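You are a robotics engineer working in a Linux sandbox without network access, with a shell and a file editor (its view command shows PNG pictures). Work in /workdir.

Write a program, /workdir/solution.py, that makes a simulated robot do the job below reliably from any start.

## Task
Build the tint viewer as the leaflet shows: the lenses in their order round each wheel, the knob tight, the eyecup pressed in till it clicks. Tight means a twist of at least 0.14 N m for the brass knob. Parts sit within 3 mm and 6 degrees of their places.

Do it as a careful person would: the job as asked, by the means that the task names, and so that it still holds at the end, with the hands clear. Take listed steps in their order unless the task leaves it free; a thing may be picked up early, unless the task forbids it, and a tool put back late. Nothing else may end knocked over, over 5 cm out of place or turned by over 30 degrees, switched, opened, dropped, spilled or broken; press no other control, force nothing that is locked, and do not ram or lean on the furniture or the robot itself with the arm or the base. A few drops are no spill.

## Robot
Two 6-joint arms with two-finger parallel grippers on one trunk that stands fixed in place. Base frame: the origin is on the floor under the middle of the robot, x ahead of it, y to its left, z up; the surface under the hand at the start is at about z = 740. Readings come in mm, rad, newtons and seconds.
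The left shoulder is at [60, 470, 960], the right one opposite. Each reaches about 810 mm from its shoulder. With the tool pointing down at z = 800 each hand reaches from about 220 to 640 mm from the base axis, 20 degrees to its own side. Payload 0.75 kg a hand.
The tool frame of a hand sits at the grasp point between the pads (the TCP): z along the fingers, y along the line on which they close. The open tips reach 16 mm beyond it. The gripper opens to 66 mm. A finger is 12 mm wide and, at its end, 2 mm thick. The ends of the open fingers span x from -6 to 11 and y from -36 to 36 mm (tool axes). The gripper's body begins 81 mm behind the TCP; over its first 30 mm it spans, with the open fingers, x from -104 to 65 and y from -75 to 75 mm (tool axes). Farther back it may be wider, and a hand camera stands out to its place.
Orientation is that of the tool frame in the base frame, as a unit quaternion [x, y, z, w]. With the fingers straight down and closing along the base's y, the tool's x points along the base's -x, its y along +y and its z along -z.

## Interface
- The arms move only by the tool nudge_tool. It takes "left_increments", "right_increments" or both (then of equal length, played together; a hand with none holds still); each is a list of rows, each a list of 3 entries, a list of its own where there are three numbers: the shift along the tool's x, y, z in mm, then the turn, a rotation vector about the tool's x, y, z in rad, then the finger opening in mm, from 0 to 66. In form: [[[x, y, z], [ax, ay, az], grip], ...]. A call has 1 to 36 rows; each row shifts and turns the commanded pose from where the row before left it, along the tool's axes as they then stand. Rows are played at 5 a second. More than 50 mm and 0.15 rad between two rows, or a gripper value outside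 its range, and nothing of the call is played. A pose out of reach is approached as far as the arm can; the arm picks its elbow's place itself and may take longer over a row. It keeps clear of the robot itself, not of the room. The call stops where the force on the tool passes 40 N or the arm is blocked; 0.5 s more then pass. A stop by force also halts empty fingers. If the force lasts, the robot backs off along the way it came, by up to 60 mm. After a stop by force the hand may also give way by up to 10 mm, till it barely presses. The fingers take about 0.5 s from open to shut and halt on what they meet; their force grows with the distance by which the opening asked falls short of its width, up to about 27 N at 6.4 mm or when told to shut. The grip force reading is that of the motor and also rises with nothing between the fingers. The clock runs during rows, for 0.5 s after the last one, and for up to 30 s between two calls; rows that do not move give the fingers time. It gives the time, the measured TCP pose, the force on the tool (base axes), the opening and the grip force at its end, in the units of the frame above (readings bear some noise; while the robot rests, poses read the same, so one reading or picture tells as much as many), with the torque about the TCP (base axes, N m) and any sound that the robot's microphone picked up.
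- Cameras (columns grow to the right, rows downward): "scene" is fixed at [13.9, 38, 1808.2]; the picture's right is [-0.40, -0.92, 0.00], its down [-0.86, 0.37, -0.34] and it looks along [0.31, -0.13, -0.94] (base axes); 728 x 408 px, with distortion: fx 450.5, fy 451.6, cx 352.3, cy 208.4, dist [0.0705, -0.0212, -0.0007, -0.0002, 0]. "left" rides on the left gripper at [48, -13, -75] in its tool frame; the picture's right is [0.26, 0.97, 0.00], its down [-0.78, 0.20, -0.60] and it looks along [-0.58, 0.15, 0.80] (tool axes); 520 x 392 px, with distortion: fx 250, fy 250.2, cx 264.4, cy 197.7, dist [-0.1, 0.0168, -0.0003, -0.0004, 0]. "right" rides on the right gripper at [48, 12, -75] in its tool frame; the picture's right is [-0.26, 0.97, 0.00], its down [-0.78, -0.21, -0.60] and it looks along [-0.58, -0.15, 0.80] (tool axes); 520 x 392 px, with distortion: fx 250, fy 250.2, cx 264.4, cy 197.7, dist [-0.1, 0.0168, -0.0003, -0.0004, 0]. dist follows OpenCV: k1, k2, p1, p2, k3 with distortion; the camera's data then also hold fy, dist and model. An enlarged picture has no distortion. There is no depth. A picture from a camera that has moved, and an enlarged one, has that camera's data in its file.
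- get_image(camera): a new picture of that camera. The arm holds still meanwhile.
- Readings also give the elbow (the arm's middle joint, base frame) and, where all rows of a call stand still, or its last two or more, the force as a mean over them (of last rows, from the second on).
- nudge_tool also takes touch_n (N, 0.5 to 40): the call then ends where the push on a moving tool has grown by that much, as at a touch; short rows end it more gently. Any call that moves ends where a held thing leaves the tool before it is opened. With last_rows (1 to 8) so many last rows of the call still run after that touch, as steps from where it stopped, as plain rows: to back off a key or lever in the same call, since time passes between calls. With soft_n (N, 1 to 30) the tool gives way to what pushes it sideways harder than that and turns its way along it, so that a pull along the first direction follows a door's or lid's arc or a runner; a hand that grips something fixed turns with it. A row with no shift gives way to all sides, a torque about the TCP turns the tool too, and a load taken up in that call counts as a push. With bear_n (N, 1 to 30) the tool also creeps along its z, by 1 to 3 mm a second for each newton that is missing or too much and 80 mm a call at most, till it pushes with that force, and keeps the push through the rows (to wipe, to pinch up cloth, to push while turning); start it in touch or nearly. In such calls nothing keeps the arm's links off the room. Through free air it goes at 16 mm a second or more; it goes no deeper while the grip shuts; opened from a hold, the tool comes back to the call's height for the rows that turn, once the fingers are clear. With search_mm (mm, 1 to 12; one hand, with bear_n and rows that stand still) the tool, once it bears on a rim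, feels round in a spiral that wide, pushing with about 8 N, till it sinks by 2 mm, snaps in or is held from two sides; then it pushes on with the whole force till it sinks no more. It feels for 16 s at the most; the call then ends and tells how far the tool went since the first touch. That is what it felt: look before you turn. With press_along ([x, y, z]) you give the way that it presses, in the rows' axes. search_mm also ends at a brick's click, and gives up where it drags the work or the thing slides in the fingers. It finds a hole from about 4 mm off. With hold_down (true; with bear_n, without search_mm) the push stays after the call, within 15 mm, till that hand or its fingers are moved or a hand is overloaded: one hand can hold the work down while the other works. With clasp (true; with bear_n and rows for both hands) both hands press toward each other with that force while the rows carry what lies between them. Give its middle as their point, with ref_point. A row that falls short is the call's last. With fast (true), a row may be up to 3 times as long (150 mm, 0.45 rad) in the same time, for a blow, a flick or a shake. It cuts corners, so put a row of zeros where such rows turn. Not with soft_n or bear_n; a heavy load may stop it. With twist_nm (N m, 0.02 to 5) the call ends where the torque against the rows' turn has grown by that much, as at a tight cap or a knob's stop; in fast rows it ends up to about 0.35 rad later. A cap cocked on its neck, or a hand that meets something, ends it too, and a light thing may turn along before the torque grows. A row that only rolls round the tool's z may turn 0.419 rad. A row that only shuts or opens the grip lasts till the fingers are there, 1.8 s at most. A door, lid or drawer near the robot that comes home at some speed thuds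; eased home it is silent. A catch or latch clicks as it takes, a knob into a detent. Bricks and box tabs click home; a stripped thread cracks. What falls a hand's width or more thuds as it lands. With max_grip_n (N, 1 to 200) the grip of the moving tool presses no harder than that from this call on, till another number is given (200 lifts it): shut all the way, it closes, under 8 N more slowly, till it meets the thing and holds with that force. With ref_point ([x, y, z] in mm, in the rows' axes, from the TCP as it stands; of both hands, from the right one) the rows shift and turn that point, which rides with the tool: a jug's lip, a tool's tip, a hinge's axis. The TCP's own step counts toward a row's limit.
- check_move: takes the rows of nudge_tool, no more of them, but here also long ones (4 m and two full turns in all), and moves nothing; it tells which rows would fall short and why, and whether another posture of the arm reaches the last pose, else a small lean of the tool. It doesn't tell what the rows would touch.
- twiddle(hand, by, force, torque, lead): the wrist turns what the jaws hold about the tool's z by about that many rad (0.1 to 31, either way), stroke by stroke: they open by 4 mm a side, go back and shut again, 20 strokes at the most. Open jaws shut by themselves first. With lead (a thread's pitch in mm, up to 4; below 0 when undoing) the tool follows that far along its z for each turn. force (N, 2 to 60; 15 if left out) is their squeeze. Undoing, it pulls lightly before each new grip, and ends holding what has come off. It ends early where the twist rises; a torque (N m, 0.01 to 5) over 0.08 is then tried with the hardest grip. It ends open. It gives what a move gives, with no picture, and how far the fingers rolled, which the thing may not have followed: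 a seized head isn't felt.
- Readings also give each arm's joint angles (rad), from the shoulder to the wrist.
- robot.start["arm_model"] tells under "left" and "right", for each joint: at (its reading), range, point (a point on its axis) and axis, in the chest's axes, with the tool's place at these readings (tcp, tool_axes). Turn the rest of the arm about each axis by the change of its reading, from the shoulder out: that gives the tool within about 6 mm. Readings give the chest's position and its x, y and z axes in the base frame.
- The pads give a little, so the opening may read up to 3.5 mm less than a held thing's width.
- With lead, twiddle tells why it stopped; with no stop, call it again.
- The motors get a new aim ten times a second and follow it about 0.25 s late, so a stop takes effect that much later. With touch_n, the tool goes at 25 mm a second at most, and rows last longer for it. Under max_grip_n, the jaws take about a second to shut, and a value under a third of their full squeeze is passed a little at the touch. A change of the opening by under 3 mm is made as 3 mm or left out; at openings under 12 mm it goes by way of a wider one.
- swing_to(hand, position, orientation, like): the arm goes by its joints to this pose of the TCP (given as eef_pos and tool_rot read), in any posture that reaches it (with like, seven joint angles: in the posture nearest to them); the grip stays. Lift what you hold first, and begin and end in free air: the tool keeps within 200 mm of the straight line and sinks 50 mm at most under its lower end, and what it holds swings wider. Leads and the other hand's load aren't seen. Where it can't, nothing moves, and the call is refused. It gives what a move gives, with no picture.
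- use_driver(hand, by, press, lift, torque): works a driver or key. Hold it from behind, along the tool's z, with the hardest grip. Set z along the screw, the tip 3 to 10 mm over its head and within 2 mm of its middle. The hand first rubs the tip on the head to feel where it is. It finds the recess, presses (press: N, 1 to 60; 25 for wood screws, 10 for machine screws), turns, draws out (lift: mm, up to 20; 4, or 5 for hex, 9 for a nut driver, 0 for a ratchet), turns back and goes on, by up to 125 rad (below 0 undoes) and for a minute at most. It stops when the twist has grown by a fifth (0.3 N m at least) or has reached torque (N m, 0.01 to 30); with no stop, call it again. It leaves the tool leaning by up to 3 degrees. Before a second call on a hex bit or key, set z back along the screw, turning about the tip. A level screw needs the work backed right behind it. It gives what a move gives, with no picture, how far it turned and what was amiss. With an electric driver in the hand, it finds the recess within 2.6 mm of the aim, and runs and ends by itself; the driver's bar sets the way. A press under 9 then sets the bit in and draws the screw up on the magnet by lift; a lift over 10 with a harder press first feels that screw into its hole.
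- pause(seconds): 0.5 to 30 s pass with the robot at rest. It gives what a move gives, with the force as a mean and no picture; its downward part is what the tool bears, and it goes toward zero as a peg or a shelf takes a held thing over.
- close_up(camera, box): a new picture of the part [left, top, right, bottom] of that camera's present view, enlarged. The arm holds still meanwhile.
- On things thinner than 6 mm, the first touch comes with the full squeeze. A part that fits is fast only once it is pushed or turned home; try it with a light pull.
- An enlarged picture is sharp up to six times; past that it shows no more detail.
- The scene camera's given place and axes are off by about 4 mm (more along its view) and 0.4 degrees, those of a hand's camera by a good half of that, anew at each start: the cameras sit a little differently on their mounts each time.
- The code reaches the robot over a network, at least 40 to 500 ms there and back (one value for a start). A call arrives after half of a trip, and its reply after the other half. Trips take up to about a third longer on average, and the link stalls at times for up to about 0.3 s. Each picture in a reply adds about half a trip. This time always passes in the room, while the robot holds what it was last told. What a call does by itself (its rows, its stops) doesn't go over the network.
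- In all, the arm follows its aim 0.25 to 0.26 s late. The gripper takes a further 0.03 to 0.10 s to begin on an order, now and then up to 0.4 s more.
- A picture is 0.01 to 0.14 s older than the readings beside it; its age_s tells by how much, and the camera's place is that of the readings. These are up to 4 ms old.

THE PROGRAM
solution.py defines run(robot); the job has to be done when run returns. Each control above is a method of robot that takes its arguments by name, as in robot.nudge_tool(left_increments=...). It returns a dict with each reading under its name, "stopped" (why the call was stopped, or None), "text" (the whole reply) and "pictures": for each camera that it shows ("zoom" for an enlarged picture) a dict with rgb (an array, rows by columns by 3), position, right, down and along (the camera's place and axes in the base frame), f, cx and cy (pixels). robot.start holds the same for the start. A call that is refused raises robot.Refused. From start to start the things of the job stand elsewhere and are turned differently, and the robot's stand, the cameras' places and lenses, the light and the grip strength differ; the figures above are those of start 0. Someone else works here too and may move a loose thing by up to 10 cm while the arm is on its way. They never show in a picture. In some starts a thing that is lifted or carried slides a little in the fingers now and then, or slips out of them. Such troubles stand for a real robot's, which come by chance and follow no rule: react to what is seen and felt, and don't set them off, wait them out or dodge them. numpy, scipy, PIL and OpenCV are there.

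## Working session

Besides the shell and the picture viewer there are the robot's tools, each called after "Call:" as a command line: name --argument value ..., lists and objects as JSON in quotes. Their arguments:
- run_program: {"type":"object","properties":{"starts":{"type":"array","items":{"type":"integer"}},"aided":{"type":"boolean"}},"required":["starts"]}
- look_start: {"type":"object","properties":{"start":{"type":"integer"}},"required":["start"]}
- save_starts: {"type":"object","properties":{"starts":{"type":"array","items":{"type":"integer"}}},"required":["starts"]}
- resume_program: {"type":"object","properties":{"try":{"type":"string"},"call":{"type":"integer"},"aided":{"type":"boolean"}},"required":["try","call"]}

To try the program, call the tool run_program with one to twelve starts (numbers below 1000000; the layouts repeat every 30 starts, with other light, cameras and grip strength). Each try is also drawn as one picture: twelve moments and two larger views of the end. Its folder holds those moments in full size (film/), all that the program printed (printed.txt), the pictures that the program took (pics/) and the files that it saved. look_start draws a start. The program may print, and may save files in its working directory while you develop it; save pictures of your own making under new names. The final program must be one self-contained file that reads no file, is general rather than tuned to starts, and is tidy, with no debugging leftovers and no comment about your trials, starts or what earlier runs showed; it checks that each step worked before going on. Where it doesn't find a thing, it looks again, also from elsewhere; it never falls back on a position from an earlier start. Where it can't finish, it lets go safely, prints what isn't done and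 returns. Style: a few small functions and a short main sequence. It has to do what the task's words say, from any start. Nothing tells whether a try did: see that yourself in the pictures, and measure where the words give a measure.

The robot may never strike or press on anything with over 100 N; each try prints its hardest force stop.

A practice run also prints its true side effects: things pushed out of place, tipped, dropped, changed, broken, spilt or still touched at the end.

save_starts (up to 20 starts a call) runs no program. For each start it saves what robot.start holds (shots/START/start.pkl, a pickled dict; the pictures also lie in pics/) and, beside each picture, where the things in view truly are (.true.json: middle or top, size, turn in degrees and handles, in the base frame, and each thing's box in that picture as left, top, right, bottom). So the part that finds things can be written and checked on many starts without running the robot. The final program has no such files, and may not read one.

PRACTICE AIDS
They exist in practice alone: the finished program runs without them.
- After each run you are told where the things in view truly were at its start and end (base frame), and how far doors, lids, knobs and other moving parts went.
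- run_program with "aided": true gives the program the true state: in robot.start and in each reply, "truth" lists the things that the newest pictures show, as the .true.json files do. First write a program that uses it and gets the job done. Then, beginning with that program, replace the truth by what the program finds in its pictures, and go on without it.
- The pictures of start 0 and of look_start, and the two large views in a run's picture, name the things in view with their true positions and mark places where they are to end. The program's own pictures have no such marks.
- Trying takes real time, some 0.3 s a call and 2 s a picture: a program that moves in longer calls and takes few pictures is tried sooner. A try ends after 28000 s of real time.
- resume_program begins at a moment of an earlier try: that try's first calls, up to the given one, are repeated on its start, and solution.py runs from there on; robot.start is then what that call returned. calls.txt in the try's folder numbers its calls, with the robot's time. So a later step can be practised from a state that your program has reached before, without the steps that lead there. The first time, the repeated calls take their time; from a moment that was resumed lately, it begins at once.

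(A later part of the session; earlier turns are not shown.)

```bash
cd /workdir && cat src/h_handle.py
```

```text
# ---------------------------------------------------------------- handling

STUD = 80.0                            # the height of the axle's end over the base
TIGHT = 0.14                           # N m


def close_on(bench, arm, part, hold, back):
    """Shuts the fingers on a part, after a look from nearby and one more from the place itself."""
    def look():
        if not bench.sight(arm, part):
            if part.parent is None and part is not bench.top:
                bench.forget(part)
            raise Mishap("it is not where it was")

    look()
    T = part.pose() @ hold
    arm.glide(frame(10 * back) @ T)
    arm.glide(T, 6)
    arm.settle(T)
    look()
    if norm(difference(part.pose() @ hold, arm.pose())[:3]) > 4:
        bench.blocked.append(T)
        raise Mishap("the fingers did not get round it")
    arm.grip(0)
    if abs(arm.gap + 1 - part.shape.width) > 3:
        bench.blocked.append(T)
        raise Mishap("the fingers did not get hold of it")
    part.put(part.pose(), arm)


def grasp(bench, arm, part, hold):
    arm.opening = min(part.shape.width + 14, 66.0)
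    bench.travel(arm, raised(part.pose() @ hold, 55 if part.shape is not BASE else 80))
    close_on(bench, arm, part, hold, np.array([0, 0, 1]))


def withdraw(bench, arm):
    """Up and away: with care as long as the fingers, or what they hold, are among other things."""
    start, part, rise = arm.pose(), bench.held(arm), 16
    if part:
        away, room = difference(part.pose(), bench.base.pose())[:2], WHEEL.radius + part.shape.radius + 4
        if norm(away) < (70 if part.shape is BRIDGE else 14):
            rise = max(PLATE + STUD + 6 - part.pose()[2, 3], rise)
        elif part.fallen and norm(away) < room and part.middle()[2] < bench.top.pose()[2, 3]:
            start = upright(*away * min(room - norm(away), 12) / norm(away), 1) @ start      # from under the wheels
            arm.glide(start)
    if moved(start, TIP)[2] < CRUISE - 15:
        arm.glide(within_reach(arm, raised(start, rise)))
        if not part:
            arm.go(within_reach(arm, raised(start, 50)))
    if not arm.synced:
        arm.sync()


def check_hold(bench, arm, part):
    """Measures how the part sits in the fingers, where it may have slid or swung; tells whether it shows there."""
    view, fits = arm.look(part.middle(), part.shape.radius + 15), []
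    for swing in sorted(np.arange(-10, 11) * min(0.12, 4 / part.shape.radius), key=abs):
        guess = arm.pose() @ frame(TIP, (0, swing, 0)) @ frame(-TIP) @ part.local
        T, quality = view.measure(part.shape, guess, 9, others=bench.things(part))
        fits.append((quality - 0.2 * abs(swing), quality, T))
        if fits[-1][0] > 0.68:
            break
    _, quality, T = max(fits, key=lambda fit: fit[0])
    if quality > 0.55:
        part.put(T, arm)
    return quality > 0.55


def wriggle(arm, T, radius):
    """Circles round a pose, pressing a little."""
    circle = [stepped(T, np.r_[polar(radius, a), -radius, 0, 0, 0.006 * radius * np.sin(2 * a)])
              for a in np.arange(0, 7, 0.9)]
    arm.go(*circle, T, pace=10, learn=0)


def lower(arm, T, depth):
    """Brings the tool down to T from `depth` above it, or until the part is so far on that it slides home alone."""
    height = depth + 3
    arm.glide(raised(T, height))
    arm.settle(raised(T, height), 1)
    while height > -1.5:
        height = max(height - (6 if height > depth - 24 else 12), -1.5)
        arm.go(raised(T, height), pace=10, learn=0.1)
        for radius in (1.5, 2.5, 3.5, None):
            left = arm.pose()[2, 3] - T[2, 3]
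            if left < max(height, 0) + 2.7 or depth == 0:
                break
            if left < depth - 17 and radius != 1.5:
                return arm.go(raised(T, left), pace=10, learn=0)
            if radius is None:
                raise Mishap("it does not go down")
            wriggle(arm, raised(T, height), radius)


def release(bench, arm, part, parent):
    arm.grip(min(part.shape.width + 9, 66))
    part.put(part.pose(), parent)
    withdraw(bench, arm)


def adopt(bench, part, seat):
    """Counts a part as fitted if it lies level at its seat's height, and tells so; the base may have slid with it."""
    T, goal = part.pose(), seat.pose()
    miss, turn = difference(T, goal), wrapped(heading(T) - heading(goal), 2 * np.pi / part.shape.repeat)
    if norm(miss[:2]) > 11 or abs(miss[2]) > 3 or tilt(T) > 0.09 or (part.shape is BRIDGE and abs(turn) > 0.2):
        return False
    part.put(goal @ upright(0, 0, 0, turn if part.shape is WHEEL else 0), seat.parent)
    if norm(miss[:2]) > 3:
        bench.base.put(upright(*miss[:2], 0) @ bench.base.pose())
    return True


def check_placed(bench, arm, part, T):
    part.put(T)
    if not bench.sight(arm, part):
        bench.forget(part)
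        raise Mishap("it does not show in its place")


def put_aside(bench, arm, part):
    """Sets a held part down gently; it has to be looked for again, as it may settle some other way."""
    T = resting_place(bench, arm, part)
    bench.travel(arm, raised(T, 25))
    arm.glide(T, 8)
    release(bench, arm, part, None)
    bench.forget(part)


def hand_over(bench, part):
    """Passes a part that is held from below to the other hand, which takes it from its top."""
    giver, taker = part.parent, bench.other(part.parent)
    T, hold = meeting(bench, part, giver, taker)
    park(taker)
    giver.go(within_reach(giver, raised(giver.pose(), T[2, 3] - 40 - part.middle()[2])), T @ inv(part.local), pace=30)
    try:
        check_hold(bench, giver, part)
        taker.opening = part.shape.width + 14.0
        T = part.pose() @ hold
        taker.go(T @ frame((0, 0, -120)), T @ frame((0, 0, -55)))
        close_on(bench, taker, part, hold, -T[:3, 2])
    finally:
        free = bench.other(part.parent)
        free.grip(part.shape.width + 12)
        free.glide(free.pose() @ frame((0, 0, -50)))
        free.go(free.pose() @ frame((0, 0, -50)), parking(free))
        part.parent.go(parking(part.parent), pace=30)


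def set_right(bench, part):
    """Gets a part that has fallen over, or has swung in the fingers, into a hold from its top."""
    if part.parent is None:
        arm, hold = best_hold(bench, part, grips(part.shape, ANY_LEAN), 55, part.pose())
        grasp(bench, arm, part, hold)
        withdraw(bench, arm)
    if part.local[2, 2] > 0.6 and part.shape.repeat == ROUND:
        return hand_over(bench, part)
    put_aside(bench, part.parent, part)
    raise Mishap("it had to be set down again")


def approach(bench, arm, part, seat):
    """Brings a held part over its seat and measures both; gives the tool's pose that would seat it."""
    def hover(height=16):
        bench.travel(arm, within_reach(arm, raised(seat.pose() @ inv(part.local), seat.depth + height)))

    planned = part.local
    hover()
    if not check_hold(bench, arm, part):
        hover(60)
        if not check_hold(bench, arm, part):
            put_aside(bench, arm, part)
            raise Mishap("it does not show in the fingers")
    if tilt(inv(planned) @ part.local) > 0.1:
        raise Mishap("it has swung in the fingers")
    hidden = part.shape is WHEEL and not bench.shaken       # a wheel may hide the base, which has just been seen
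    if seat.parent and not bench.sight_work(arm) and not hidden:
        expected = seat.pose()
        bench.find_work(bench.other(arm))
        if norm(difference(seat.pose(), expected)[:2]) > 15:
            raise Mishap("the base has been moved")
        hover()
        bench.sight_work(arm)
    return seat.pose() @ inv(part.local)


def deliver(bench, part, seat):
    """Takes a part to its seat, by way of stopovers if no single grip does for both ends."""
    for _ in range(6):
        if part.parent is None and adopt(bench, part, seat):
            return part
        plan = route(bench, part, seat)
        if plan is None:
            set_right(bench, part)
            continue
        arm, hold, stop = plan
        if part.parent is None:
            grasp(bench, arm, part, hold)
            withdraw(bench, arm)
        lower(arm, approach(bench, arm, part, stop), stop.depth)
        release(bench, arm, part, None)
        check_placed(bench, arm, part, stop.pose())
    raise Mishap("it does not get into its seat")


def hover_over_work(bench, part, holds, opening):
    """Brings the best suited hand over a part of the assembly; gives its arm and its hold."""
    arm, hold = best_hold(bench, part, holds, 30, part.pose())
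    arm.opening = opening
    bench.travel(arm, raised(part.pose() @ hold, 30))
    if not bench.sight_work(arm):
        bench.find_work(arm)
        raise Mishap("the base has moved")
    return arm, hold


def tighten(arm, friction):
    """Turns on in small steps with the hardest grip; tells whether the twist is safely over the one asked for."""
    arm.grip(0)
    twists, most = [0.0] * 2, 0.0
    while len(twists) < 12 and most < TIGHT + 0.07:
        arm.roll(arm.rolled() + 0.05)
        twists.append(arm.twist)
        most = max(most, np.mean(twists[-3:]) - friction)
    return most > TIGHT + 0.02


def screw_home(bench, knob, seat):
    """Runs the knob down its thread stroke by stroke, and tightens it."""
    arm, hold = hover_over_work(bench, knob, (turns(KNOB) @ hand_pose((-TIP[0], 0, KNOB.hold), 0))[None], 42.0)
    idling = [0.04]                               # the twist that the wrist reads while the knob runs freely
    for _ in range(12):
        arm.roll(-2.6)
        if not bench.sight(arm, knob):
            raise Mishap("it does not show on the axle")
        T = upright(*knob.pose()[:3, 3], heading(arm.pose() @ inv(hold))) @ hold
        arm.glide(T)
        arm.settle(T, 2)
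        arm.grip(0, 18)
        tight = arm.roll(2.5, 0.25, twist_nm=0.08) and tighten(arm, np.clip(np.median(idling), 0, 0.08))
        idling.append(arm.twist)
        arm.grip(42)
        if tight:
            withdraw(bench, arm)
            check_placed(bench, arm, knob, seat.pose())
            if adopt(bench, knob, seat):
                return
            raise Mishap("it is tight before it is down")
    raise Mishap("it does not get tight")


def press_home(bench, cup):
    """Presses on the eyecup's rim with the fingers' ends, harder and harder until it clicks."""
    if any(arm.clicked for arm in bench.arms):
        return
    holds = [turns(EYECUP) @ hand_pose((min(40 * lean, 4), 0, 28 + 5 * lean), 0, lean) for lean in LEANS[:5]]
    arm, hold = hover_over_work(bench, cup, np.array(holds), 33.0)
    T = cup.pose() @ hold
    arm.glide(raised(T, 5))
    arm.settle(raised(T, 5))
    arm.go(raised(T, -2), pace=10, learn=0)
    q = arm.q
    for force in (6, 11, 16, 20, 24, 27, 30, 33, 36):
        clicked = arm.clicked
        arm.push(q, force)
        if clicked or arm.force[2] > 35:
            break
    arm.push(arm.q, 0)
    withdraw(bench, arm)
    if not arm.clicked:
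        raise Mishap("it does not click")


def slide(bench, goal):
    """Moves the assembly's top part to the goal without lifting it."""
    part, parent, holds = bench.top, bench.top.parent, grips(bench.top.shape)
    step = inv(part.pose()) @ goal
    if norm(step[:2, 3]) > 1:                     # the jaws push it squarely, so that it cannot slide out of them
        holds = holds[:, abs(holds[0, :, :2, 1] @ step[:2, 3]) > 0.8 * norm(step[:2, 3])]
    arm, hold = best_hold(bench, part, holds, 80 if part is bench.base else 55, part.pose(), goal)
    grasp(bench, arm, part, hold)
    bias, T = arm.bias.copy(), part.pose() @ step @ inv(part.local)
    try:
        arm.glide(T, 12, learn=0.55)
        arm.settle(T, within=6, learn=0.55)
    finally:
        arm.bias = bias
        arm.go(arm.pose(), pace=10, learn=0)
        release(bench, arm, part, parent)


def recover(bench):
    """After a mishap: notes what has left the fingers, and takes the hands up."""
    bench.shaken = True
    for arm in bench.arms:
        arm.read(arm.robot.pause(seconds=0.5))
        part = bench.held(arm)
        if part is not None and abs(arm.gap + 1 - part.shape.width) > 4:
            bench.forget(part)
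        if bench.held(arm) is None and arm.opening == 0:
            arm.grip(min(arm.gap + 10, 66))
        arm.bias[:], arm.synced = 0, False
        withdraw(bench, arm)
```

```bash
cd /workdir && cat src/i_main.py; cat dev/ed.py; cat dev/hook.py
```

```text
# ---------------------------------------------------------------- the job

# The leaflet's order, anticlockwise from above, beginning at the post.
LOWER = ("green", "brown", "grey", "red", "orange", "yellow")
UPPER = ("pink", "purple", "black", "blue", "teal", "cream")


def persist(bench, what, step, *arguments):
    """Does a step, and tries it again after a mishap."""
    trouble = None
    for _ in range(10):
        try:
            if trouble is not None:
                recover(bench)
            return step(bench, *arguments)
        except Mishap as mishap:
            trouble = mishap
            print(f"{what}: {mishap}")
    raise Unfinished(f"{what}: {trouble}")


def draw_base_near(bench):
    """Draws the base to where both arms reach all of it."""
    for _ in range(2):
        if norm(work_place(bench)) > 20:
            slide(bench, upright(*work_place(bench), 0) @ bench.base.pose())
            bench.find_work(bench.nearest(bench.base.middle()))


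def prepare_base(bench):
    """Brings the bare base within reach, and calibrates both arms on it where it then stands."""
    bench.find_work(bench.nearest(bench.base.middle()))
    draw_base_near(bench)
    mark = len(bench.calibration.marks)
    bench.calibration.marks.append(upright(*bench.base.pose()[:2, 3], PLATE, heading(bench.base.pose())))
    for arm in bench.arms:
        bench.travel(arm, cruising(arm, arm.pose()))
        mark = circle_mark(arm, bench.calibration, BASE, mark, [(250, 0.6, 0), (250, -0.6, 0.2)])
    bench.base.put(bench.calibration.marks[mark])


def fit(bench, shape, seat, name=None):
    return deliver(bench, bench.find(shape, seat.pose(), name), seat)


def mend(bench, lenses):
    """If anything has fallen, looks at these lenses in their wheel, and fits again those that it has knocked loose."""
    for lens in lenses if any(p.fallen for p in bench.parts) else []:
        arm, seat = bench.nearest(lens.middle()), Seat(bench.top, lens.local, 6)
        bench.find_work(arm)
        lens.put(lens.pose())
        if not bench.sight(arm, lens):
            bench.forget(lens)
        persist(bench, lens.name + " lens", fit, LENS, seat, lens.name)


def cover(bench, shape, seat):
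    """Fits a part over the lenses; if it has fallen on them, it comes off first so that they can be seen to."""
    part = bench.find(shape, seat.pose())
    if part.parent is None:
        if adopt(bench, part, seat):
            return part
        if any(overlap((shape, part.pose()), (LENS, lens.pose())) for lens in bench.top_lenses()):
            set_right(bench, part)
        mend(bench, bench.top_lenses())
    return fit(bench, shape, seat)


def square_up(bench):
    """Keeps the assembly within reach, and turns its top wheel until the first lens is in line with the post."""
    bench.follow_trays()
    draw_base_near(bench)
    wheel = bench.top
    for _ in range(4):
        bench.find_work(bench.nearest(wheel.middle()))
        if wheel is bench.base or abs(heading(wheel.local)) < 0.03:
            return
        slide(bench, wheel.pose() @ upright(0, 0, 0, -heading(wheel.local)))
    raise Mishap("the wheel does not stay in line")


def on_axle(bench, height, x=0.0):
    return Seat(bench.base, upright(x, 0, height), STUD - height)


def add_spacer(bench, height):
    persist(bench, "spacer", fit, SPACER, on_axle(bench, height))
    persist(bench, "squaring up", square_up)


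def add_wheel(bench, height, colours):
    wheel = bench.top = persist(bench, "wheel", cover, WHEEL, on_axle(bench, height))
    for colour, place in zip(colours, SEATS):
        persist(bench, colour + " lens", fit, LENS, Seat(wheel, upright(*place, 0), 6), colour)


def build(bench):
    persist(bench, "calibration", Bench.set_up)
    persist(bench, "parts", Bench.survey)
    persist(bench, "base", prepare_base)
    add_spacer(bench, 1)
    add_wheel(bench, 9, LOWER)
    add_spacer(bench, 27)
    add_wheel(bench, 35, UPPER)
    add_spacer(bench, 53)
    bridge = persist(bench, "bridge", cover, BRIDGE, on_axle(bench, 61, 54))
    knob = persist(bench, "knob", fit, KNOB, Seat(bridge, upright(-54, 0, 13.5), 6))
    persist(bench, "tightening the knob", screw_home, knob, Seat(bridge, upright(-54, 0, 6)))
    for arm in bench.arms:
        arm.clicked = False
    cup = persist(bench, "eyecup", fit, EYECUP, Seat(bridge, upright(0, 0, 2), 5))
    persist(bench, "pressing the eyecup in", press_home, cup)
    persist(bench, "last check", mend, [lens for lens in bench.top_lenses() if lens.name != UPPER[0]])


def clear_hands(bench):
    """Sets down what a hand still holds, and takes both hands away."""
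    for arm in bench.arms:
        try:
            if bench.held(arm):
                put_aside(bench, arm, bench.held(arm))
        except Mishap as mishap:
            print(f"setting a part down: {mishap}")
        try:
            arm.grip(min(arm.gap + 10, 66))
            arm.glide(cruising(arm, arm.pose()), 30)
            arm.go(parking(arm))
        except Mishap as mishap:
            print(f"clearing the hands: {mishap}")


def run(robot):
    bench = Bench([Arm(robot, side) for side in ("left", "right")])
    try:
        build(bench)
        print("The tint viewer is built.")
    except (Unfinished, robot.Refused) as trouble:
        print(f"The tint viewer is not finished, from this step on: {trouble}")
    clear_hands(bench)
def sub(p,a,b,cnt=1):
    p='/workdir/'+p;s=open(p).read();assert s.count(a)>=1,(p,a);open(p,'w').write(s.replace(a,b) if cnt==0 else s.replace(a,b,cnt))
def between(p,a,b,new):
    p='/workdir/'+p;s=open(p).read();i=s.index(a);j=s.index(b,i) if b else len(s);open(p,'w').write(s[:i]+new+s[j:])
A,B,C,D,E,F,G,H,I='src/a_geo.py src/b_shapes.py src/c_view.py src/d_arm.py src/e_calib.py src/f_bench.py src/g_plan.py src/h_handle.py src/i_main.py'.split();HOOK='dev/hook.py'
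# ---- development logging
import pickle, time, traceback, sys
np.set_printoptions(suppress=True, precision=2, linewidth=200)
LOG=[]
class Spy:
    def __init__(s,r): s.r=r; s.start=r.start; s.Refused=r.Refused; s.n=0; s.t=0; s.last=r.start
    def __getattr__(s,k):
        f=getattr(s.r,k)
        def g(**a):
            r=f(**a); s.n+=1; s.t=r.get('t',s.t)
            if 't' in r: s.last=r
            if r.get('truth'): s.truth=r['truth']
            if r.get('stopped'): dbg('  STOP',k,r['stopped'])
            if k!='close_up':
                for l in r.get('text','').splitlines():
                    if l.strip() and not l.startswith(('t:','left','right','chest')): dbg('  TEXT',l[:300],[x for x in r if not x.startswith(('left','right','chest')) and x not in('t','text','stopped','pictures')])
            LOG.append(dict(kind='call',n=s.n,name=k,args={x:(len(y) if 'incre' in x else y) for x,y in a.items()},r={x:y for x,y in r.items() if x!='pictures'}))
            return r
        return g
def packed(p): return dict(p,rgb=None,jpg=cv2.imencode('.jpg',p['rgb'],[cv2.IMWRITE_JPEG_QUALITY,93,cv2.IMWRITE_JPEG_SAMPLING_FACTOR,cv2.IMWRITE_JPEG_SAMPLING_FACTOR_444])[1])
_vi=View.__init__
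def _vinit(s,picture,pose,blockers=()):
    _vi(s,picture,pose,blockers); s.rec=dict(kind='view',n=SPY.n,pic=packed(picture),pose=pose,blockers=blockers,fits=[],tag=''); LOG.append(s.rec)
View.__init__=_vinit
_vf=View.fit
def _vfit(s,shape,guess,*a,**k):
    T,q=_vf(s,shape,guess,*a,**k); name=[n for n,v in globals().items() if v is shape]
    others=k.get('others',a[1] if len(a)>1 else ())
    P,_=s.edges(shape,T,others); P=P[s.shows(P)] if len(P) else P
    s.rec['fits'].append(dict(id=len(shape.fixed),name=name[0] if name else '?',guess=guess,T=T,q=q,px=s.pixels(P).astype(np.float32))); return T,q
View.fit=_vfit
_print=print
DBG=open('dbg.txt','w')
def dbg(*a): _print(f'[{SPY.n} {SPY.t:.0f}s]',*a,file=DBG,flush=True)
def print(*a,**k): dbg('!!',*a);_print(f'[{SPY.n}]',*a,**k)
def nm(sh): return [n for n,v in globals().items() if v is sh][0]
def deg(a): return round(float(np.degrees(a)),1)
def wrap(name,after=None,before=None,owner=None):
    f=getattr(owner,name) if owner else globals().get(name)
    if f is None: return
    def g(*a,**k):
        c=before(*a,**k) if before else None
        r=f(*a,**k)
        if after: after(r,c,*a,**k)
        return r
    setattr(owner,name,g) if owner else globals().__setitem__(name,g)
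def facing(T): return round(deg(np.arctan2(-T[0,1],T[1,1])))
def d6(A,B):
    d=difference(A,B);return f'{d[:3].round(1)} {np.degrees(d[3:]).round(1)}'
def lastq(): return round(float(max([f['q'] for f in [e for e in LOG if e['kind']=='view'][-1]['fits']]+[0])),2)
wrap('route',lambda r,c,b,p,s:dbg('route NONE',p.pose()[:3,2:].T) if r is None else dbg('route',r[0].side,'lean',round(float(np.arccos(-r[1][2,2].clip(-1,1))),2),'facing',facing(p.pose()@r[1]),facing(r[2].pose()@r[1]),'from',p.pose()[:3,3].round(),'to',r[2].pose()[:3,3].round(),'' if r[2].parent else 'STOPOVER'))
wrap('sight_work',lambda r,c,b,a:dbg('  work','NONE' if not r else d6(b.top.pose(),c[0]),'post',deg(heading(b.base.pose())-c[1]),'wheel',deg(heading(b.top.local)),[round(float(max(f['q'] for f in g)),2) for _,g in itertools.groupby([e for e in LOG if e['kind']=='view'][-1]['fits'],lambda f:f['id'])]),lambda b,a:(b.top.pose(),heading(b.base.pose())),owner=Bench)
wrap('sight',lambda r,c,b,a,p,*k:None if p is b.top else dbg('  sight',nm(p.shape),'NONE' if not r else d6(p.pose(),c),lastq()),lambda b,a,p:p.pose(),owner=Bench)
0 and wrap('find_post',lambda r,c,b,a:dbg('  post',d6(b.base.pose(),c),lastq()),lambda b,a:b.base.pose(),owner=Bench)
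def _pl(r,c,a,*k,**kw): LOG.append(dict(kind='play',n=SPY.n,side=a.side,aim=a.aim.copy(),q=a.q.copy(),pose=a.pose(),force=a.force,torque=np.array(r[a.side+'_torque']),J=a.rates(a.nominal,a.q)))
wrap('play',_pl,owner=Arm)
wrap('push',lambda r,c,a,q,f:dbg('  push',f,d6(a.pose(),a.pose(q)),a.force,((a.aim-a.q)*1000).round(),'gap',a.gap),owner=Arm)
wrap('roll',lambda r,c,a,g,*k,**kw:dbg('  roll %.2f'%a.rolled(),'twist',a.twist,'lag %.3f'%(a.aim-a.q)[5],difference(a.pose(),c)[:3],a.force,r or '') if g>c0[0] else None,lambda a,*k,**kw:(c0.__setitem__(0,a.rolled()),a.pose())[1],owner=Arm)
c0=[0]
wrap('check_hold',lambda r,c,b,a,p,*k:dbg('  hold',r,d6(p.pose(),c),lastq(),'gap',a.gap),lambda b,a,p,*k:p.pose())
wrap('settle',lambda r,c,a,T,*k,**kw:dbg('  settle',SPY.n-c,d6(a.pose(),T)),lambda *a,**k:SPY.n,owner=Arm)
wrap('grip',lambda r,c,a,o,*k:dbg('  grip',o,'gap',a.gap,d6(a.pose(),c)),lambda a,o,*k:a.pose(),owner=Arm)
LOW=[None]
def _lb(a,T,*k): LOW[0]=(T,[])
def _la(r,c,a,T,*k): dbg('  lower',' '.join(LOW[0][1]),'|',d6(a.pose(),T));LOW[0]=None
wrap('lower',_la,_lb)
def _ga(r,c,a,*P,**k):
    if LOW[0]: d=difference(a.pose(),LOW[0][0]);LOW[0][1].append(('W' if len(P)>3 else '')+f'{P[-1][2,3]-LOW[0][0][2,3]:.0f}>{d[2]:.1f}({norm(d[:2]):.1f})')
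wrap('go',_ga,owner=Arm)
def _rb(b):
    if LOW[0]: dbg('  lower failed',' '.join(LOW[0][1]));LOW[0]=None
wrap('recover',None,_rb)
wrap('inspect',lambda r,c,b,sh,g,*k,**kw:dbg('inspect',nm(sh),g[:3,3].round(),lastq(),f'+ {b.parts[-1].middle().round()} tilt {deg(tilt(b.parts[-1].pose()))}' if r else ''),None,owner=Bench)
wrap('scan',None,lambda b,p,*k:dbg('scan',p.round(),k),owner=Bench)
wrap('confirm',lambda r,c,b,a,sh,T:dbg('  confirm',r,lastq()),owner=Bench)
wrap('work_place',lambda r,c,b:norm(r)>20 and dbg('work_place',r,b.base.pose()[:3,3],deg(heading(b.base.pose()))))
wrap('name_lenses',lambda r,c,b:c and dbg('names',' '.join(f'{p.name}:{p.viewer.side[0]}:{p.middle()[0]:.0f},{p.middle()[1]:.0f}:'+','.join(f'{v:.0f}' for v in np.exp(p.colour)-8) for p in c)),lambda b:[p for p in b.parts if p.shape is LENS and p.name is None],owner=Bench)
wrap('adjust',lambda r,c,cal:dbg('adjust',r[-1].round(1),'max',r.max().round(1)),owner=Calibration)
STEP=[0];SKIP=[0];RESULTS=[]
_persist=globals().get('persist')
DEPTH=[0]
def persist(bench,what,*a):
    if DEPTH[0]: dbg('-- again',what);return _persist(bench,what,*a)
    DEPTH[0]=1
    try: return persist1(bench,what,*a)
    finally: DEPTH[0]=0
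wrap('find_tray',lambda r,c,b,g:dbg('tray','NONE' if r is None else d6(r,g),lastq()),owner=Bench)
def persist1(bench,what,*a):
    STEP[0]+=1
    if STEP[0]<=SKIP[0]: return RESULTS[STEP[0]-1]
    if SKIP[0] and STEP[0]>SKIP[0]+globals().get('STEPS',99): raise SystemError('enough')
    checkpoint(f'step {STEP[0]} {what}',(bench,RESULTS));RESULTS.append(_persist(bench,what,*a));return RESULTS[-1]
def resume(robot):
    bench,res=STATE();res=[None]*globals().get("PAD",0)+res;RESULTS[:]=res;SKIP[0]=len(res)
    for a in bench.arms:a.clicked=getattr(a,'clicked',False)
    build(bench);clear_hands(bench)
_run=globals().get('run')
def run(robot):
    global SPY
    SPY=Spy(robot); SPY.truth=robot.start.get('truth'); LOG.append(dict(kind='start',start=dict(robot.start))); t0=time.time()
    try: (globals().get('test') or (resume if 'STATE' in globals() else _run))(SPY)
    except SystemError: pass
    except Exception: print(traceback.format_exc()[-900:])
    finally:
        pickle.dump(LOG,open('log.pkl','wb')); print('real %.0f s, cpu %.0f s'%(time.time()-t0,time.process_time()))
def checkpoint(tag,state):
    import copy
    class P(pickle.Pickler):
        def persistent_id(s,o):
            if o is SPY: return 'SPY'
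            if isinstance(o,Shape):
                for n,v in globals().items():
                    if v is o: return 'G'+n
            if isinstance(o,type) and globals().get(o.__name__) is o and o.__module__==Arm.__module__: return 'G'+o.__name__
    with open(f'ck_{SPY.n}.pkl','wb') as f: P(f).dump(state)
    dbg('== checkpoint',tag)
def restore(b64,n):
    import base64,io,zlib
    class U(pickle.Unpickler):
        def persistent_load(s,i): return SPY if i=='SPY' else globals()[i[1:]]
    SPY.n=n
    st=U(io.BytesIO(zlib.decompress(base64.b64decode(b64)))).load()
    for p in st[0].parts: p.fallen=getattr(p,'fallen',False)
    if not hasattr(st[0],'blocked'): st[0].blocked=[];st[0].lost=[]
    return st
```

```bash
cd /workdir && cat src/a_geo.py src/b_shapes.py src/c_view.py
```

```text
"""Builds the tint viewer with two soft arms, guided by the hand cameras. Lengths in mm, angles in rad."""
import functools
import itertools

import cv2
import numpy as np
from scipy.optimize import least_squares, linear_sum_assignment
from scipy.spatial import ConvexHull
from scipy.spatial.transform import Rotation

inv, norm = np.linalg.inv, np.linalg.norm


# ---------------------------------------------------------------- frames

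def frame(shift=(0, 0, 0), turn=(0, 0, 0)):
    """A 4 x 4 pose from a shift and a rotation vector."""
    T = np.eye(4)
    T[:3, :3] = cv2.Rodrigues(np.array(turn, float))[0]
    T[:3, 3] = shift
    return T


def upright(x, y, z, yaw=0.0):
    return frame((x, y, z), (0, 0, yaw))


def moved(T, points):
    return np.asarray(points, float) @ T[:3, :3].T + T[:3, 3]


def stepped(T, step):
    """T shifted, and turned about its own origin, by six numbers in the outer axes."""
    out = frame(T[:3, 3] + step[:3], step[3:])
    out[:3, :3] = out[:3, :3] @ T[:3, :3]
    return out


def difference(A, B):
    """The step that takes pose B to pose A."""
    turn = Rotation.from_matrix(A[..., :3, :3] @ B[..., :3, :3].swapaxes(-1, -2)).as_rotvec()
    return np.concatenate([A[..., :3, 3] - B[..., :3, 3], turn], -1)


def heading(T):
    return np.arctan2(T[1, 0], T[0, 0])


def tilt(T):
    return np.arccos(np.clip(T[2, 2], -1, 1))


def wrapped(angle, period=2 * np.pi):
    return (angle + period / 2) % period - period / 2


def spins(angles):
    """Rotation vectors about the upright."""
    return [(0, 0, angle) for angle in angles]


def polar(radius, angle):
    return np.array([radius * np.cos(angle), radius * np.sin(angle)])


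# ---------------------------------------------------------------- shapes

def arc(x, y, z, r, start=0.0, end=2 * np.pi):
    """Points and tangents along a level arc."""
    n = int(np.clip(r * 2.5, 20, 120) * (end - start) / (2 * np.pi)) + 1
    a = start + (np.arange(n) + 0.5) * (end - start) / n
    return np.c_[x + r * np.cos(a), y + r * np.sin(a), z + 0 * a, -np.sin(a), np.cos(a), 0 * a]


def line(a, b, spacing=4.0):
    a, b = np.array(a, float), np.array(b, float)
    n = max(3, int(norm(b - a) / spacing))
    share = (np.arange(n)[:, None] + 0.5) / n
    return np.c_[a + (b - a) * share, np.tile((b - a) / norm(b - a), (n, 1))]


def outline(x0, x1, half, z, corner=0.0):
    """The edges of a level rectangle with rounded corners, anticlockwise."""
    centres = [(x1 - corner, half - corner), (x0 + corner, half - corner),
               (x0 + corner, corner - half), (x1 - corner, corner - half)]
    parts = []
    for k, centre in enumerate(centres):
        out = polar(corner, k * np.pi / 2)
        parts.append(line((*(centres[k - 1] + out), z), (*(centre + out), z)))
        parts += [arc(*centre, z, corner, k * np.pi / 2, (k + 1) * np.pi / 2)] if corner else []
    return np.vstack(parts)


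def hole(x, y, z, r):
    """Points and tangents along a level circle, clockwise."""
    return arc(x, y, z, r) * (1, 1, 1, -1, -1, -1)


def placed(T, edges):
    return np.c_[moved(T, edges[:, :3]), edges[:, 3:] @ T[:3, :3].T]


ROUND = 24                             # a round part counts as looking the same so often in a full turn


class Shape:
    """A part as edges and upright drums (x, y, r, z0, z1, holes). Brows show only from behind, soles from below."""

    def __init__(self, edges, drums=(), brows=(), soles=(), width=0, hold=0, repeat=ROUND, face=(0, 0), slant=np.pi):
        self.fixed, self.brows, self.soles = (np.vstack([np.zeros((0, 6)), *e]) for e in (edges, brows, soles))
        self.drums = drums
        self.width, self.hold = width, hold       # where it is gripped: how wide it is there, and how high that is
        self.repeat = repeat                      # how often it looks the same in a full turn
        self.slant = slant                        # how far from upright it is looked for after a fall
        self.face = arc(0, 0, *face)[:, :3]       # a ring (height, radius) on its top that shows its colour
        self.middle = np.array([0, 0, face[0] / 2])
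        mantles = [arc(x, y, z, r)[::2] for x, y, r, z0, z1, _ in drums
                   for z in np.linspace(z0, z1, 2 + int(z1 - z0) // 8)]
        self.skin = np.vstack([self.fixed, self.soles, *mantles])[:, :3]
        self.radius = norm(self.skin[:, :2], axis=1).max()

    def yaws(self):
        """The turns about the upright, as rotation vectors, after which it looks different."""
        return spins(np.arange(0, 2 * np.pi / self.repeat, 0.13) if self.repeat < ROUND else [0])

    def tumbles(self):
        """The turns from upright, as rotation vectors, in which it may lie after a fall."""
        step = np.pi / 8 if self.repeat == ROUND else 0.2
        slants = Rotation.from_rotvec([(*polar(slant, side), 0) for slant in np.arange(0, self.slant + 0.01, step)
                                       for side in np.arange(0, 2 * np.pi, step / (np.sin(slant) + 0.01))])
        return np.vstack([(slants * Rotation.from_rotvec(yaw)).as_rotvec() for yaw in self.yaws()])

    def edges(self, eye):
        parts = [self.fixed, self.brows[np.cross(eye - self.brows[:, :3], self.brows[:, 3:])[:, 2] < 0]]
        parts += [self.soles] if eye[2] < 0 else []
        for x, y, r, z0, z1, _ in self.drums:
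            away = eye[:2] - (x, y)
            if norm(away) > 1.3 * r and z1 - z0 > 6:
                for s in (-1, 1):
                    p = (x, y) + polar(r, np.arctan2(away[1], away[0]) + s * np.arccos(r / norm(away)))
                    parts.append(line((*p, z0 + 1), (*p, z1 - 1), 2.5))
        return np.vstack(parts)

    def holds(self, points):
        """Which of the points, in the part's frame, lie well inside it."""
        return self.hides(points, points + (0, 0, 0.01), -1.5)

    def hides(self, points, eye, margin=-0.35):
        """Which of the points, in the part's frame, lie behind it as seen from the eye."""
        hidden = np.zeros(len(points), bool)
        ray = eye - points
        rise = np.where(abs(ray[:, 2]) < 1e-6, 1e-6, ray[:, 2])
        for x, y, r, z0, z1, holes in self.drums:
            span = np.sort([(z0 - margin - points[:, 2]) / rise, (z1 + margin - points[:, 2]) / rise], 0).clip(0, 1)
            a, b = (points[:, :2] + ray[:, :2] * s[:, None] for s in span)
            share = (((x, y) - a) * (b - a)).sum(1) / (((b - a) ** 2).sum(1) + 1e-9)
            hit = (span[1] > span[0]) & (norm(a + (b - a) * share.clip(0, 1)[:, None] - (x, y), axis=1) < r + margin)
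            for hx, hy, hr in holes:
                hit &= np.maximum(norm(a - (hx, hy), axis=1), norm(b - (hx, hy), axis=1)) > hr - margin
            hidden |= hit
        return hidden


def joined(things):
    """One shape out of several upright (shape, pose) pairs."""
    drums = [(*moved(T, (x, y, 0))[:2], r, z0 + T[2, 3], z1 + T[2, 3],
              [(*moved(T, (hx, hy, 0))[:2], hr) for hx, hy, hr in holes])
             for shape, T in things for x, y, r, z0, z1, holes in shape.drums]
    edges, brows = zip(*[(placed(T, shape.fixed), placed(T, shape.brows)) for shape, T in things])
    return Shape(edges, drums, brows, repeat=things[0][0].repeat)


SEATS = [polar(54, k * np.pi / 3) for k in range(6)]
POST = 97.0
TRAY = Shape([outline(-165, 165, 138, 12, 5), outline(-160, 160, 133, 12)])
RIM = Shape([outline(-165 - more, 165 + more, 138 + more, 12) for more in (-9, -6, -3, 0, 3)])       # with a margin
BASE = Shape([outline(-75, 115, 75, 0), outline(36.5, 72.3, 17.8, 0), arc(0, 0, 0, 5), arc(POST, 0, 0, 8),
              arc(0, 0, 80, 3.1), arc(POST, 0, 60.3, 8), arc(POST, 0, 73, 3)],
             [(0, 0, 5, 0, 68, []), (0, 0, 3.7, 68, 80, []), (POST, 0, 8, 0, 60.4, []), (POST, 0, 4, 60.4, 73, [])],
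             width=10, hold=12, repeat=1)
WHEEL = Shape([arc(0, 0, 0.4, 80)] + [arc(*c, 0.4, 17.3) for c in SEATS],
              [(0, 0, 80, 0, 5, [(*c, 17.2) for c in SEATS]), (0, 0, 15, 5, 18, [])],
              [arc(0, 0, 4.6, 80), arc(0, 0, 17.3, 14.8)] + [hole(*c, 4.3, 17.2) for c in SEATS],
              width=30, hold=8, repeat=6, face=(5, 28), slant=1.0)
STACK = Shape([], [(0, 0, 80, -30, 12, [])])        # the top wheel with its lenses and all that is under it
LENS = Shape([arc(0, 0, 13.5, 19.9), arc(0, 0, 14, 15.4), arc(0, 0, 12.1, 14.1), arc(0, 0, 5.9, 19.9)],
             [(0, 0, 20, 5.5, 14, [(0, 0, 15.3)]), (0, 0, 16.6, 0.8, 12, [])],
             soles=[arc(0, 0, 0, 16), arc(0, 0, 0, 14)], width=40, hold=7, face=(14, 17.6))
SPACER = Shape([arc(0, 0, 7.75, 12.85), arc(0, 0, 7.05, 5.3), arc(0, 0, 0.3, 13)],
               [(0, 0, 13, 0, 8, [(0, 0, 6)])], width=26, hold=2, face=(8, 9.5), slant=np.pi / 2)
KNOB = Shape([arc(0, 0, z, r) for z, r in ((18, 13.35), (16.5, 14.85), (6, 14.55), (2, 8.5))],
             [(0, 0, 14.9, 6, 16.6, []), (0, 0, 8.8, 2, 6, []), (0, 0, 13.9, 16, 18, [])],
             soles=[arc(0, 0, 2, 4.85)], width=30, hold=5, face=(18, 9))
EYECUP = Shape([arc(0, 0, z, r) for z, r in ((27.6, 20.4), (28, 17.9), (24, 13.9), (6.4, 20.45), (3, 13.9))],
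               [(0, 0, 20.45, 6.4, 24, [(0, 0, 13.9)]), (0, 0, 20.45, 24, 27.6, [(0, 0, 18)]),
                (0, 0, 17, 3, 6.4, [(0, 0, 13.9)])],
               soles=[arc(0, 0, 0, 16.5), arc(0, 0, 0, 13.9)], width=41, hold=10, face=(28, 19))
BRIDGE_HOLES = [(-54, 0, 5.45), (0, 0, 17.3), (POST - 54, 0, 4.55)]
BRIDGE = Shape([outline(-68.7, 56.7, 22.2, 0.15, 14), arc(0, 0, 0.6, 17.3)],
               [(x, y, 14, 0, 6, BRIDGE_HOLES) for x in np.linspace(-55.5, 42.7, 9) for y in (-8.8, 8.8)],
               [outline(-69.3, 56.85, 22.95, 5.5, 14)] + [hole(x, y, 5.9, r) for x, y, r in BRIDGE_HOLES],
               width=46, hold=0, repeat=1, face=(6, 20), slant=0.6)

TIP = np.array([3.2, 0.0, 16.0])       # the middle of the fingers' ends in the tool frame


def finger_edges(gap):
    ends = [((8.1, 0, 16), (-1.7, 0, 16)), ((-2.4, 0.2, 14), (-14.5, 3.46, -20)), ((8.5, 2.85, 14), (12.4, 11.04, -5))]
    return Shape([line(*((np.array(pair) + (0, gap / 2, 0)) * (1, s, 1)), 1.2) for pair in ends for s in (-1, 1)])


def finger_bodies(gap):
    """The corners of convex bodies that enclose the fingers."""
    blade = [(9, -0.7, 17), (-2.5, -0.7, 17), (9, 3, 17), (19, 24, -30), (19, 3, -30), (-30, 5, -55), (-30, 30, -55)]
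    root = [(x, y, z) for x, z in ((14, -31), (24, -35), (30, -43), (31, -55), (-30, -55), (20, -64)) for y in (3, 60)]
    return [(np.array(body) + (0, gap / 2, 0)) * (1, s, 1) for body in (blade, root) for s in (-1, 1)]


def box(xs, ys, zs):
    return np.array(list(itertools.product(xs, ys, zs)), float)


def gripper_bodies(gap):
    return finger_bodies(gap) + [box((-104, 65), (-75, 75), (-81, -200)), box((34, 62), (-27, 27), (-66, -81))]


@functools.lru_cache
def gripper_faces(gap):
    return [ConvexHull(body).equations for body in gripper_bodies(gap)]


def clearance(tool, gap, points):
    """About how far the gripper stays from the nearest of the points."""
    local = moved(inv(tool), points)
    local = local[(local[:, 2] < 26) & (abs(local[:, 0]) < 115) & (abs(local[:, 1]) < 100)]
    return min((local @ faces[:, :3].T + faces[:, 3]).max(1).min(initial=9) for faces in gripper_faces(gap))


# ---------------------------------------------------------------- pictures

FREE = np.array([30, 30, 30, 0.3, 0.3, 0.3])        # how far a fit may stray from its guess: shifts, then turns
LEVEL = np.array([30, 30, 1.5, 0.006, 0.006, 0.3])
UPRIGHT = np.array([30, 30, 5, 0.006, 0.006, 0.3])
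STEADY = np.array([30, 30, 30, 1e-4, 1e-4, 0.3])
PINNED = np.array([0.5, 0.5, 3, 0.006, 0.006, 0.3])
UNTURNED, WAVERING = spins([0]), spins([-0.06, 0, 0.06])
NARROW, WIDE = (6, 4, 3, 2, 2), (12, 9, 6, 4, 3, 2, 2)        # how many pixels a fit reaches for edges, round by round


def camera_pose(picture):
    T = frame(picture["position"])
    T[:3, :3] = Rotation.from_matrix(np.c_[picture["right"], picture["down"], picture["along"]]).as_matrix()
    return T


def sample(image, pixels):
    """The image at sub-pixel places; zero outside it."""
    flat = pixels.reshape(-1, 2).astype(np.float32)
    padded = np.vstack([flat, np.zeros((512 - len(flat) % 512, 2), np.float32)]).reshape(-1, 512, 2)
    values = cv2.remap(image, padded, None, cv2.INTER_LINEAR).reshape(len(padded) * 512, -1)
    return values[:len(flat)].reshape(*pixels.shape[:-1], values.shape[1])


def balance(normals):
    """Weights that make all directions of edges count alike, so that one straight line cannot pass for a part."""
    weights = (normals @ inv(normals.T @ normals / len(normals) + 0.03 * np.eye(2)) * normals).sum(1) + 1e-9
    return weights / weights.mean()


class View:
    """An undistorted picture, the true pose of its camera, and a mask of what the fingers leave clear."""

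    def __init__(self, picture, pose, blockers=()):
        self.picture, self.rgb, self.pose, self.eye = picture, picture["rgb"], pose, pose[:3, 3]
        self.focus, self.centre = picture["f"], np.array([picture["cx"], picture["cy"]])
        self.image = cv2.GaussianBlur(16 * np.sqrt(self.rgb.astype(np.float32) + 4), (0, 0), 0.7)
        self.clear = np.pad(np.ones(np.subtract(self.rgb.shape[:2], 6), np.float32), 3)
        self.tinted = np.ones_like(self.clear)
        for corners in blockers:
            cv2.fillConvexPoly(self.clear, cv2.convexHull(self.pixels(corners).clip(-9999, 9999).astype(np.int32)), 0)

    def pixels(self, points):
        local = (points - self.eye) @ self.pose[:3, :3]
        return local[..., :2] / np.maximum(local[..., 2:], 1) * self.focus + self.centre

    def scale(self, point):
        """Pixels per mm at a point."""
        return self.focus / max((point - self.eye) @ self.pose[:3, 2], 50)

    def credit(self, T):
        """Less than 1 for a part that is seen nearly edge-on, where any straight lines may pass for it."""
        ray = T[:3, 3] - self.eye
        return min(1.0, 0.65 + 1.2 * abs(ray @ T[:3, 2]) / norm(ray))

    def shows(self, points):
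        return sample(self.clear, self.pixels(points))[..., 0] > 0.9

    def edges(self, shape, T, others=()):
        """Points and tangents of the edges that neither the part itself nor other (shape, pose) pairs hide."""
        eye = moved(inv(T), self.eye)
        edges = shape.edges(eye)
        points, tangents = np.hsplit(placed(T, edges[~shape.hides(edges[:, :3], eye)]), 2)
        keep = np.ones(len(points), bool)
        for other, pose in others:
            keep &= ~other.hides(moved(inv(pose), points), moved(inv(pose), self.eye), 1.0)
        return points[keep], tangents[keep]

    def ignore(self, things):
        """Masks the edges of these (shape, pose) pairs, so that a search finds only new things."""
        for shape, T in things:
            points, _ = self.edges(shape, T, [other for other in things if other[1] is not T])
            for u, v in self.pixels(points).clip(-99, 9999).round().astype(int).tolist():
                cv2.circle(self.clear, (u, v), 3, 0, -1)

    def confine(self, near, far, height):
        """Masks all that lies, at this height, outside a range of the base's x."""
        flat = (np.dstack(np.indices(self.clear.shape)[::-1]) - self.centre) / self.focus
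        rays = flat @ self.pose[:3, :2].T + self.pose[:3, 2]
        x = self.eye[0] + rays[..., 0] * (height - self.eye[2]) / np.minimum(rays[..., 2], -1e-6)
        self.clear *= (near < x) & (x < far)

    def favour(self, colours, point):
        """From now on only edges count that lie close by one of these colours, in light or shade."""
        image, like = np.log(cv2.GaussianBlur(self.rgb, (0, 0), 1) + 8.0), False
        hues = image - image.mean(2, keepdims=True)
        for colour in np.log(np.add(colours, 8.0)):
            hue, shade = colour - colour.mean(), image.mean(2) - colour.mean()
            depth = np.clip(hues @ hue / (hue @ hue + 1e-6), 0.8, 1.8)[..., None]
            like |= (norm(hues - depth * hue, axis=2) < 0.17 + 0.08 * norm(hue)) & (-0.9 < shade) & (shade < 0.45)
        self.tinted = cv2.dilate(like.astype(np.float32), np.ones((int(4 * self.scale(point)) * 2 + 3,) * 2))

    def colour(self, shape, T):
        """The logarithm of the red, green and blue on a part's top."""
        points = moved(T, shape.face)
        shown = self.pixels(points[self.shows(points)])
        return np.log(np.median(sample(self.rgb, shown), 0) + 8.0) if len(shown) else np.zeros(3)

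    def normals(self, points, tangents):
        pixels = self.pixels(points)
        along = self.pixels(points + 0.1 * tangents) - pixels
        return pixels, along[..., ::-1] * (-1, 1) / (norm(along, axis=-1, keepdims=True) + 1e-9)

    def offsets(self, pixels, normals, reach):
        """How far along its normal each pixel is from a strong edge nearby, and whether there is one."""
        steps = np.arange(-reach - 1, reach + 1.01, 0.5)
        across = pixels[:, None] + normals[:, None] * steps[:, None]
        profile = sum(sample(self.image, across + s * normals[:, None, ::-1] * (-1, 1)) for s in (-1.5, 0, 1.5)) / 3
        slope = norm(profile[:, 2:] - profile[:, :-2], axis=2)
        before, here, after, steps = slope[:, :-2], slope[:, 1:-1], slope[:, 2:], steps[2:-2]
        merit = np.sqrt(here) * np.exp(-0.5 * (steps / reach) ** 2) * ((here >= before) & (here >= after))
        best = (np.arange(len(pixels)), merit.argmax(1))
        a, b, c = before[best], here[best], after[best]
        fine = np.clip(0.5 * (a - c) / np.minimum(a - 2 * b + c, -1e-6), -1, 1)
        return steps[best[1]] + 0.5 * fine, (merit[best] > 0) & (b > 2.0)

    def fit(self, shape, guess, slack=LEVEL, others=(), reach=NARROW):
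        """The pose that lays the part's edges on the picture's, and the share of its visible edges that agree."""
        T, agreed, enough = guess, 0.0, min(0.4 * len(self.edges(shape, guess)[0]), 120)
        for r in reach:
            points, tangents = self.edges(shape, T, others)
            shown = self.shows(points)
            if shown.sum() < 20:
                return guess, 0.0
            points, tangents = points[shown], tangents[shown]
            pixels, normals = self.normals(points, tangents)
            offsets, found = self.offsets(pixels, normals, r)
            rates = np.array([((self.pixels(moved(stepped(T, 1e-4 * s) @ inv(T), points)) - pixels) * normals).sum(1)
                              for s in np.eye(6)]).T / 1e-4
            prior, step = np.diag(1.5 / slack ** 2), np.zeros(6)
            for k in range(6):
                weight = found / (1 + ((offsets - rates @ step) / max(0.4, r / (2 + k))) ** 2)
                step = np.linalg.solve(rates.T @ (rates * weight[:, None]) + prior,
                                       rates.T @ (weight * offsets) + prior @ difference(guess, T))
            T = stepped(T, step)
            close = abs(offsets - rates @ step) < max(0.5, 0.15 * self.scale(T[:3, 3]))
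            agreed = balance(normals) @ (found * close * sample(self.tinted, pixels)[:, 0]) / max(len(points), enough)
        spin = difference(inv(guess) @ T, np.eye(4))[5] if shape.repeat == ROUND else 0
        return T @ upright(0, 0, 0, -spin), agreed * self.credit(T)

    def directions(self, blur):
        """Per pixel the doubled angle of the edge there, as a vector whose length saturates with contrast."""
        smooth = cv2.GaussianBlur(self.image, (0, 0), 0.6 * blur)
        gx, gy = (cv2.Sobel(smooth, -1, *order) * blur / 8 for order in ((1, 0), (0, 1)))
        xx, yy, xy = ((a * b).sum(2) for a, b in ((gx, gx), (gy, gy), (gx, gy)))
        return np.dstack([xx - yy, 2 * xy]) * (self.clear * self.tinted / (xx + yy + 25))[..., None]

    def search(self, shape, guess, radius, turns=UNTURNED, others=(), spacing=None, resting=False):
        """Likely (score, pose) pairs, best first: the guess turned about its middle, or on the ground, and shifted."""
        spacing = spacing or max(radius / 25, 1.5 / self.scale(guess[:3, 3]))
        field = self.directions(max(1.0, 0.7 * spacing * self.scale(guess[:3, 3])))
        steps = np.arange(-np.ceil(radius / spacing), np.ceil(radius / spacing) + 1) * spacing
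        shifts, peaks = np.stack(np.meshgrid(steps, steps, 0.0), -1).reshape(len(steps), -1, 3), []
        for turn in turns:
            T = stepped(guess @ frame(shape.middle), np.r_[0, 0, 0, turn]) @ frame(-shape.middle)
            T[2, 3] += guess[2, 3] - moved(T, shape.skin)[:, 2].min() if resting else 0
            points, tangents = self.edges(shape, T, others)
            if len(points):
                every = slice(None, None, len(points) // 90 + 1)
                pixels, n = self.normals(points[every] + shifts[:, :, None], tangents[every])
                seen = sample(field, pixels)
                match = seen[..., 0] * (n[..., 0] ** 2 - n[..., 1] ** 2) + seen[..., 1] * 2 * n.prod(-1)
                score = match @ balance(n[len(n) // 2, len(n) // 2]) * self.credit(T) / match.shape[-1]
                top = (score >= cv2.dilate(score, np.ones((5, 5)))) & (score > max(0.05, 0.4 * score.max()))
                peaks += [(s, frame(shift) @ T) for s, shift in zip(score[top], shifts[top])]
        return sorted(peaks, key=lambda peak: -peak[0])

    def locate(self, shape, guess, radius, turns=UNTURNED, slack=LEVEL, others=()):
        """The best fit among the likeliest poses, and its quality."""
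        likeliest = self.search(shape, guess, radius, turns, others)[:min(3 + len(turns) // 6, 16)]
        fits = [self.fit(shape, T, slack, others, reach) for _, T in likeliest for reach in (NARROW, WIDE)]
        return max(fits, key=lambda fit: fit[1], default=(guess, 0.0))

    def measure(self, shape, guess, radius, turns=UNTURNED, others=()):
        """Locates a part in all six ways, but keeps the guess's tilt unless the picture clearly shows another."""
        T, quality = self.locate(shape, guess, radius, turns, FREE, others)
        slant = np.cross(T[:3, 2], guess[:3, 2])
        if norm(T[:3, 2] - guess[:3, 2]) * shape.radius < 1:
            T, quality = self.fit(shape, stepped(T, np.r_[0, 0, 0, slant]), STEADY, others, reach=(3, 2, 2))
        return T, quality

    def tumble(self, shape, guess, others):
        """Measures a part that may lie any way up near a guess: the best fits are jogged and fitted again."""
        level, dice = frame(moved(guess, shape.middle) - shape.middle), np.random.default_rng(0)
        alike = [other for other in others if other[0] is shape]
        peaks = self.search(shape, level, 30, shape.tumbles(), alike, 1 + shape.radius / 25)[:40]
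        fits = [self.fit(shape, T, FREE, alike, (16, *WIDE)) for T in [guess] + [T for _, T in peaks]]
        for kept in (16, 6, 2):
            fits = sorted(fits, key=lambda fit: -fit[1])[:kept]
            jogs = dice.normal(size=(kept, 8, 6)) * np.repeat((0.7, 1.5 / shape.radius), 3)
            fits += [self.fit(shape, stepped(T @ frame(shape.middle), jog) @ frame(-shape.middle), FREE, alike, WIDE)
                     for (T, _), some in zip(fits, jogs) for jog in some]
        return self.fit(shape, max(fits, key=lambda fit: fit[1])[0], FREE, others, (2, 2))

    def spot(self, shape, guess, radius, others=()):
        """Locates a big part that may lie far off, turned any way, in a picture whose camera is roughly known."""
        guesses = self.search(shape, guess, radius, shape.yaws(), others, spacing=5)[:5]
        fits = [self.fit(shape, T, FREE, others, WIDE) for _, T in guesses]
        return max(fits, key=lambda fit: fit[1], default=(guess, 0.0))
```

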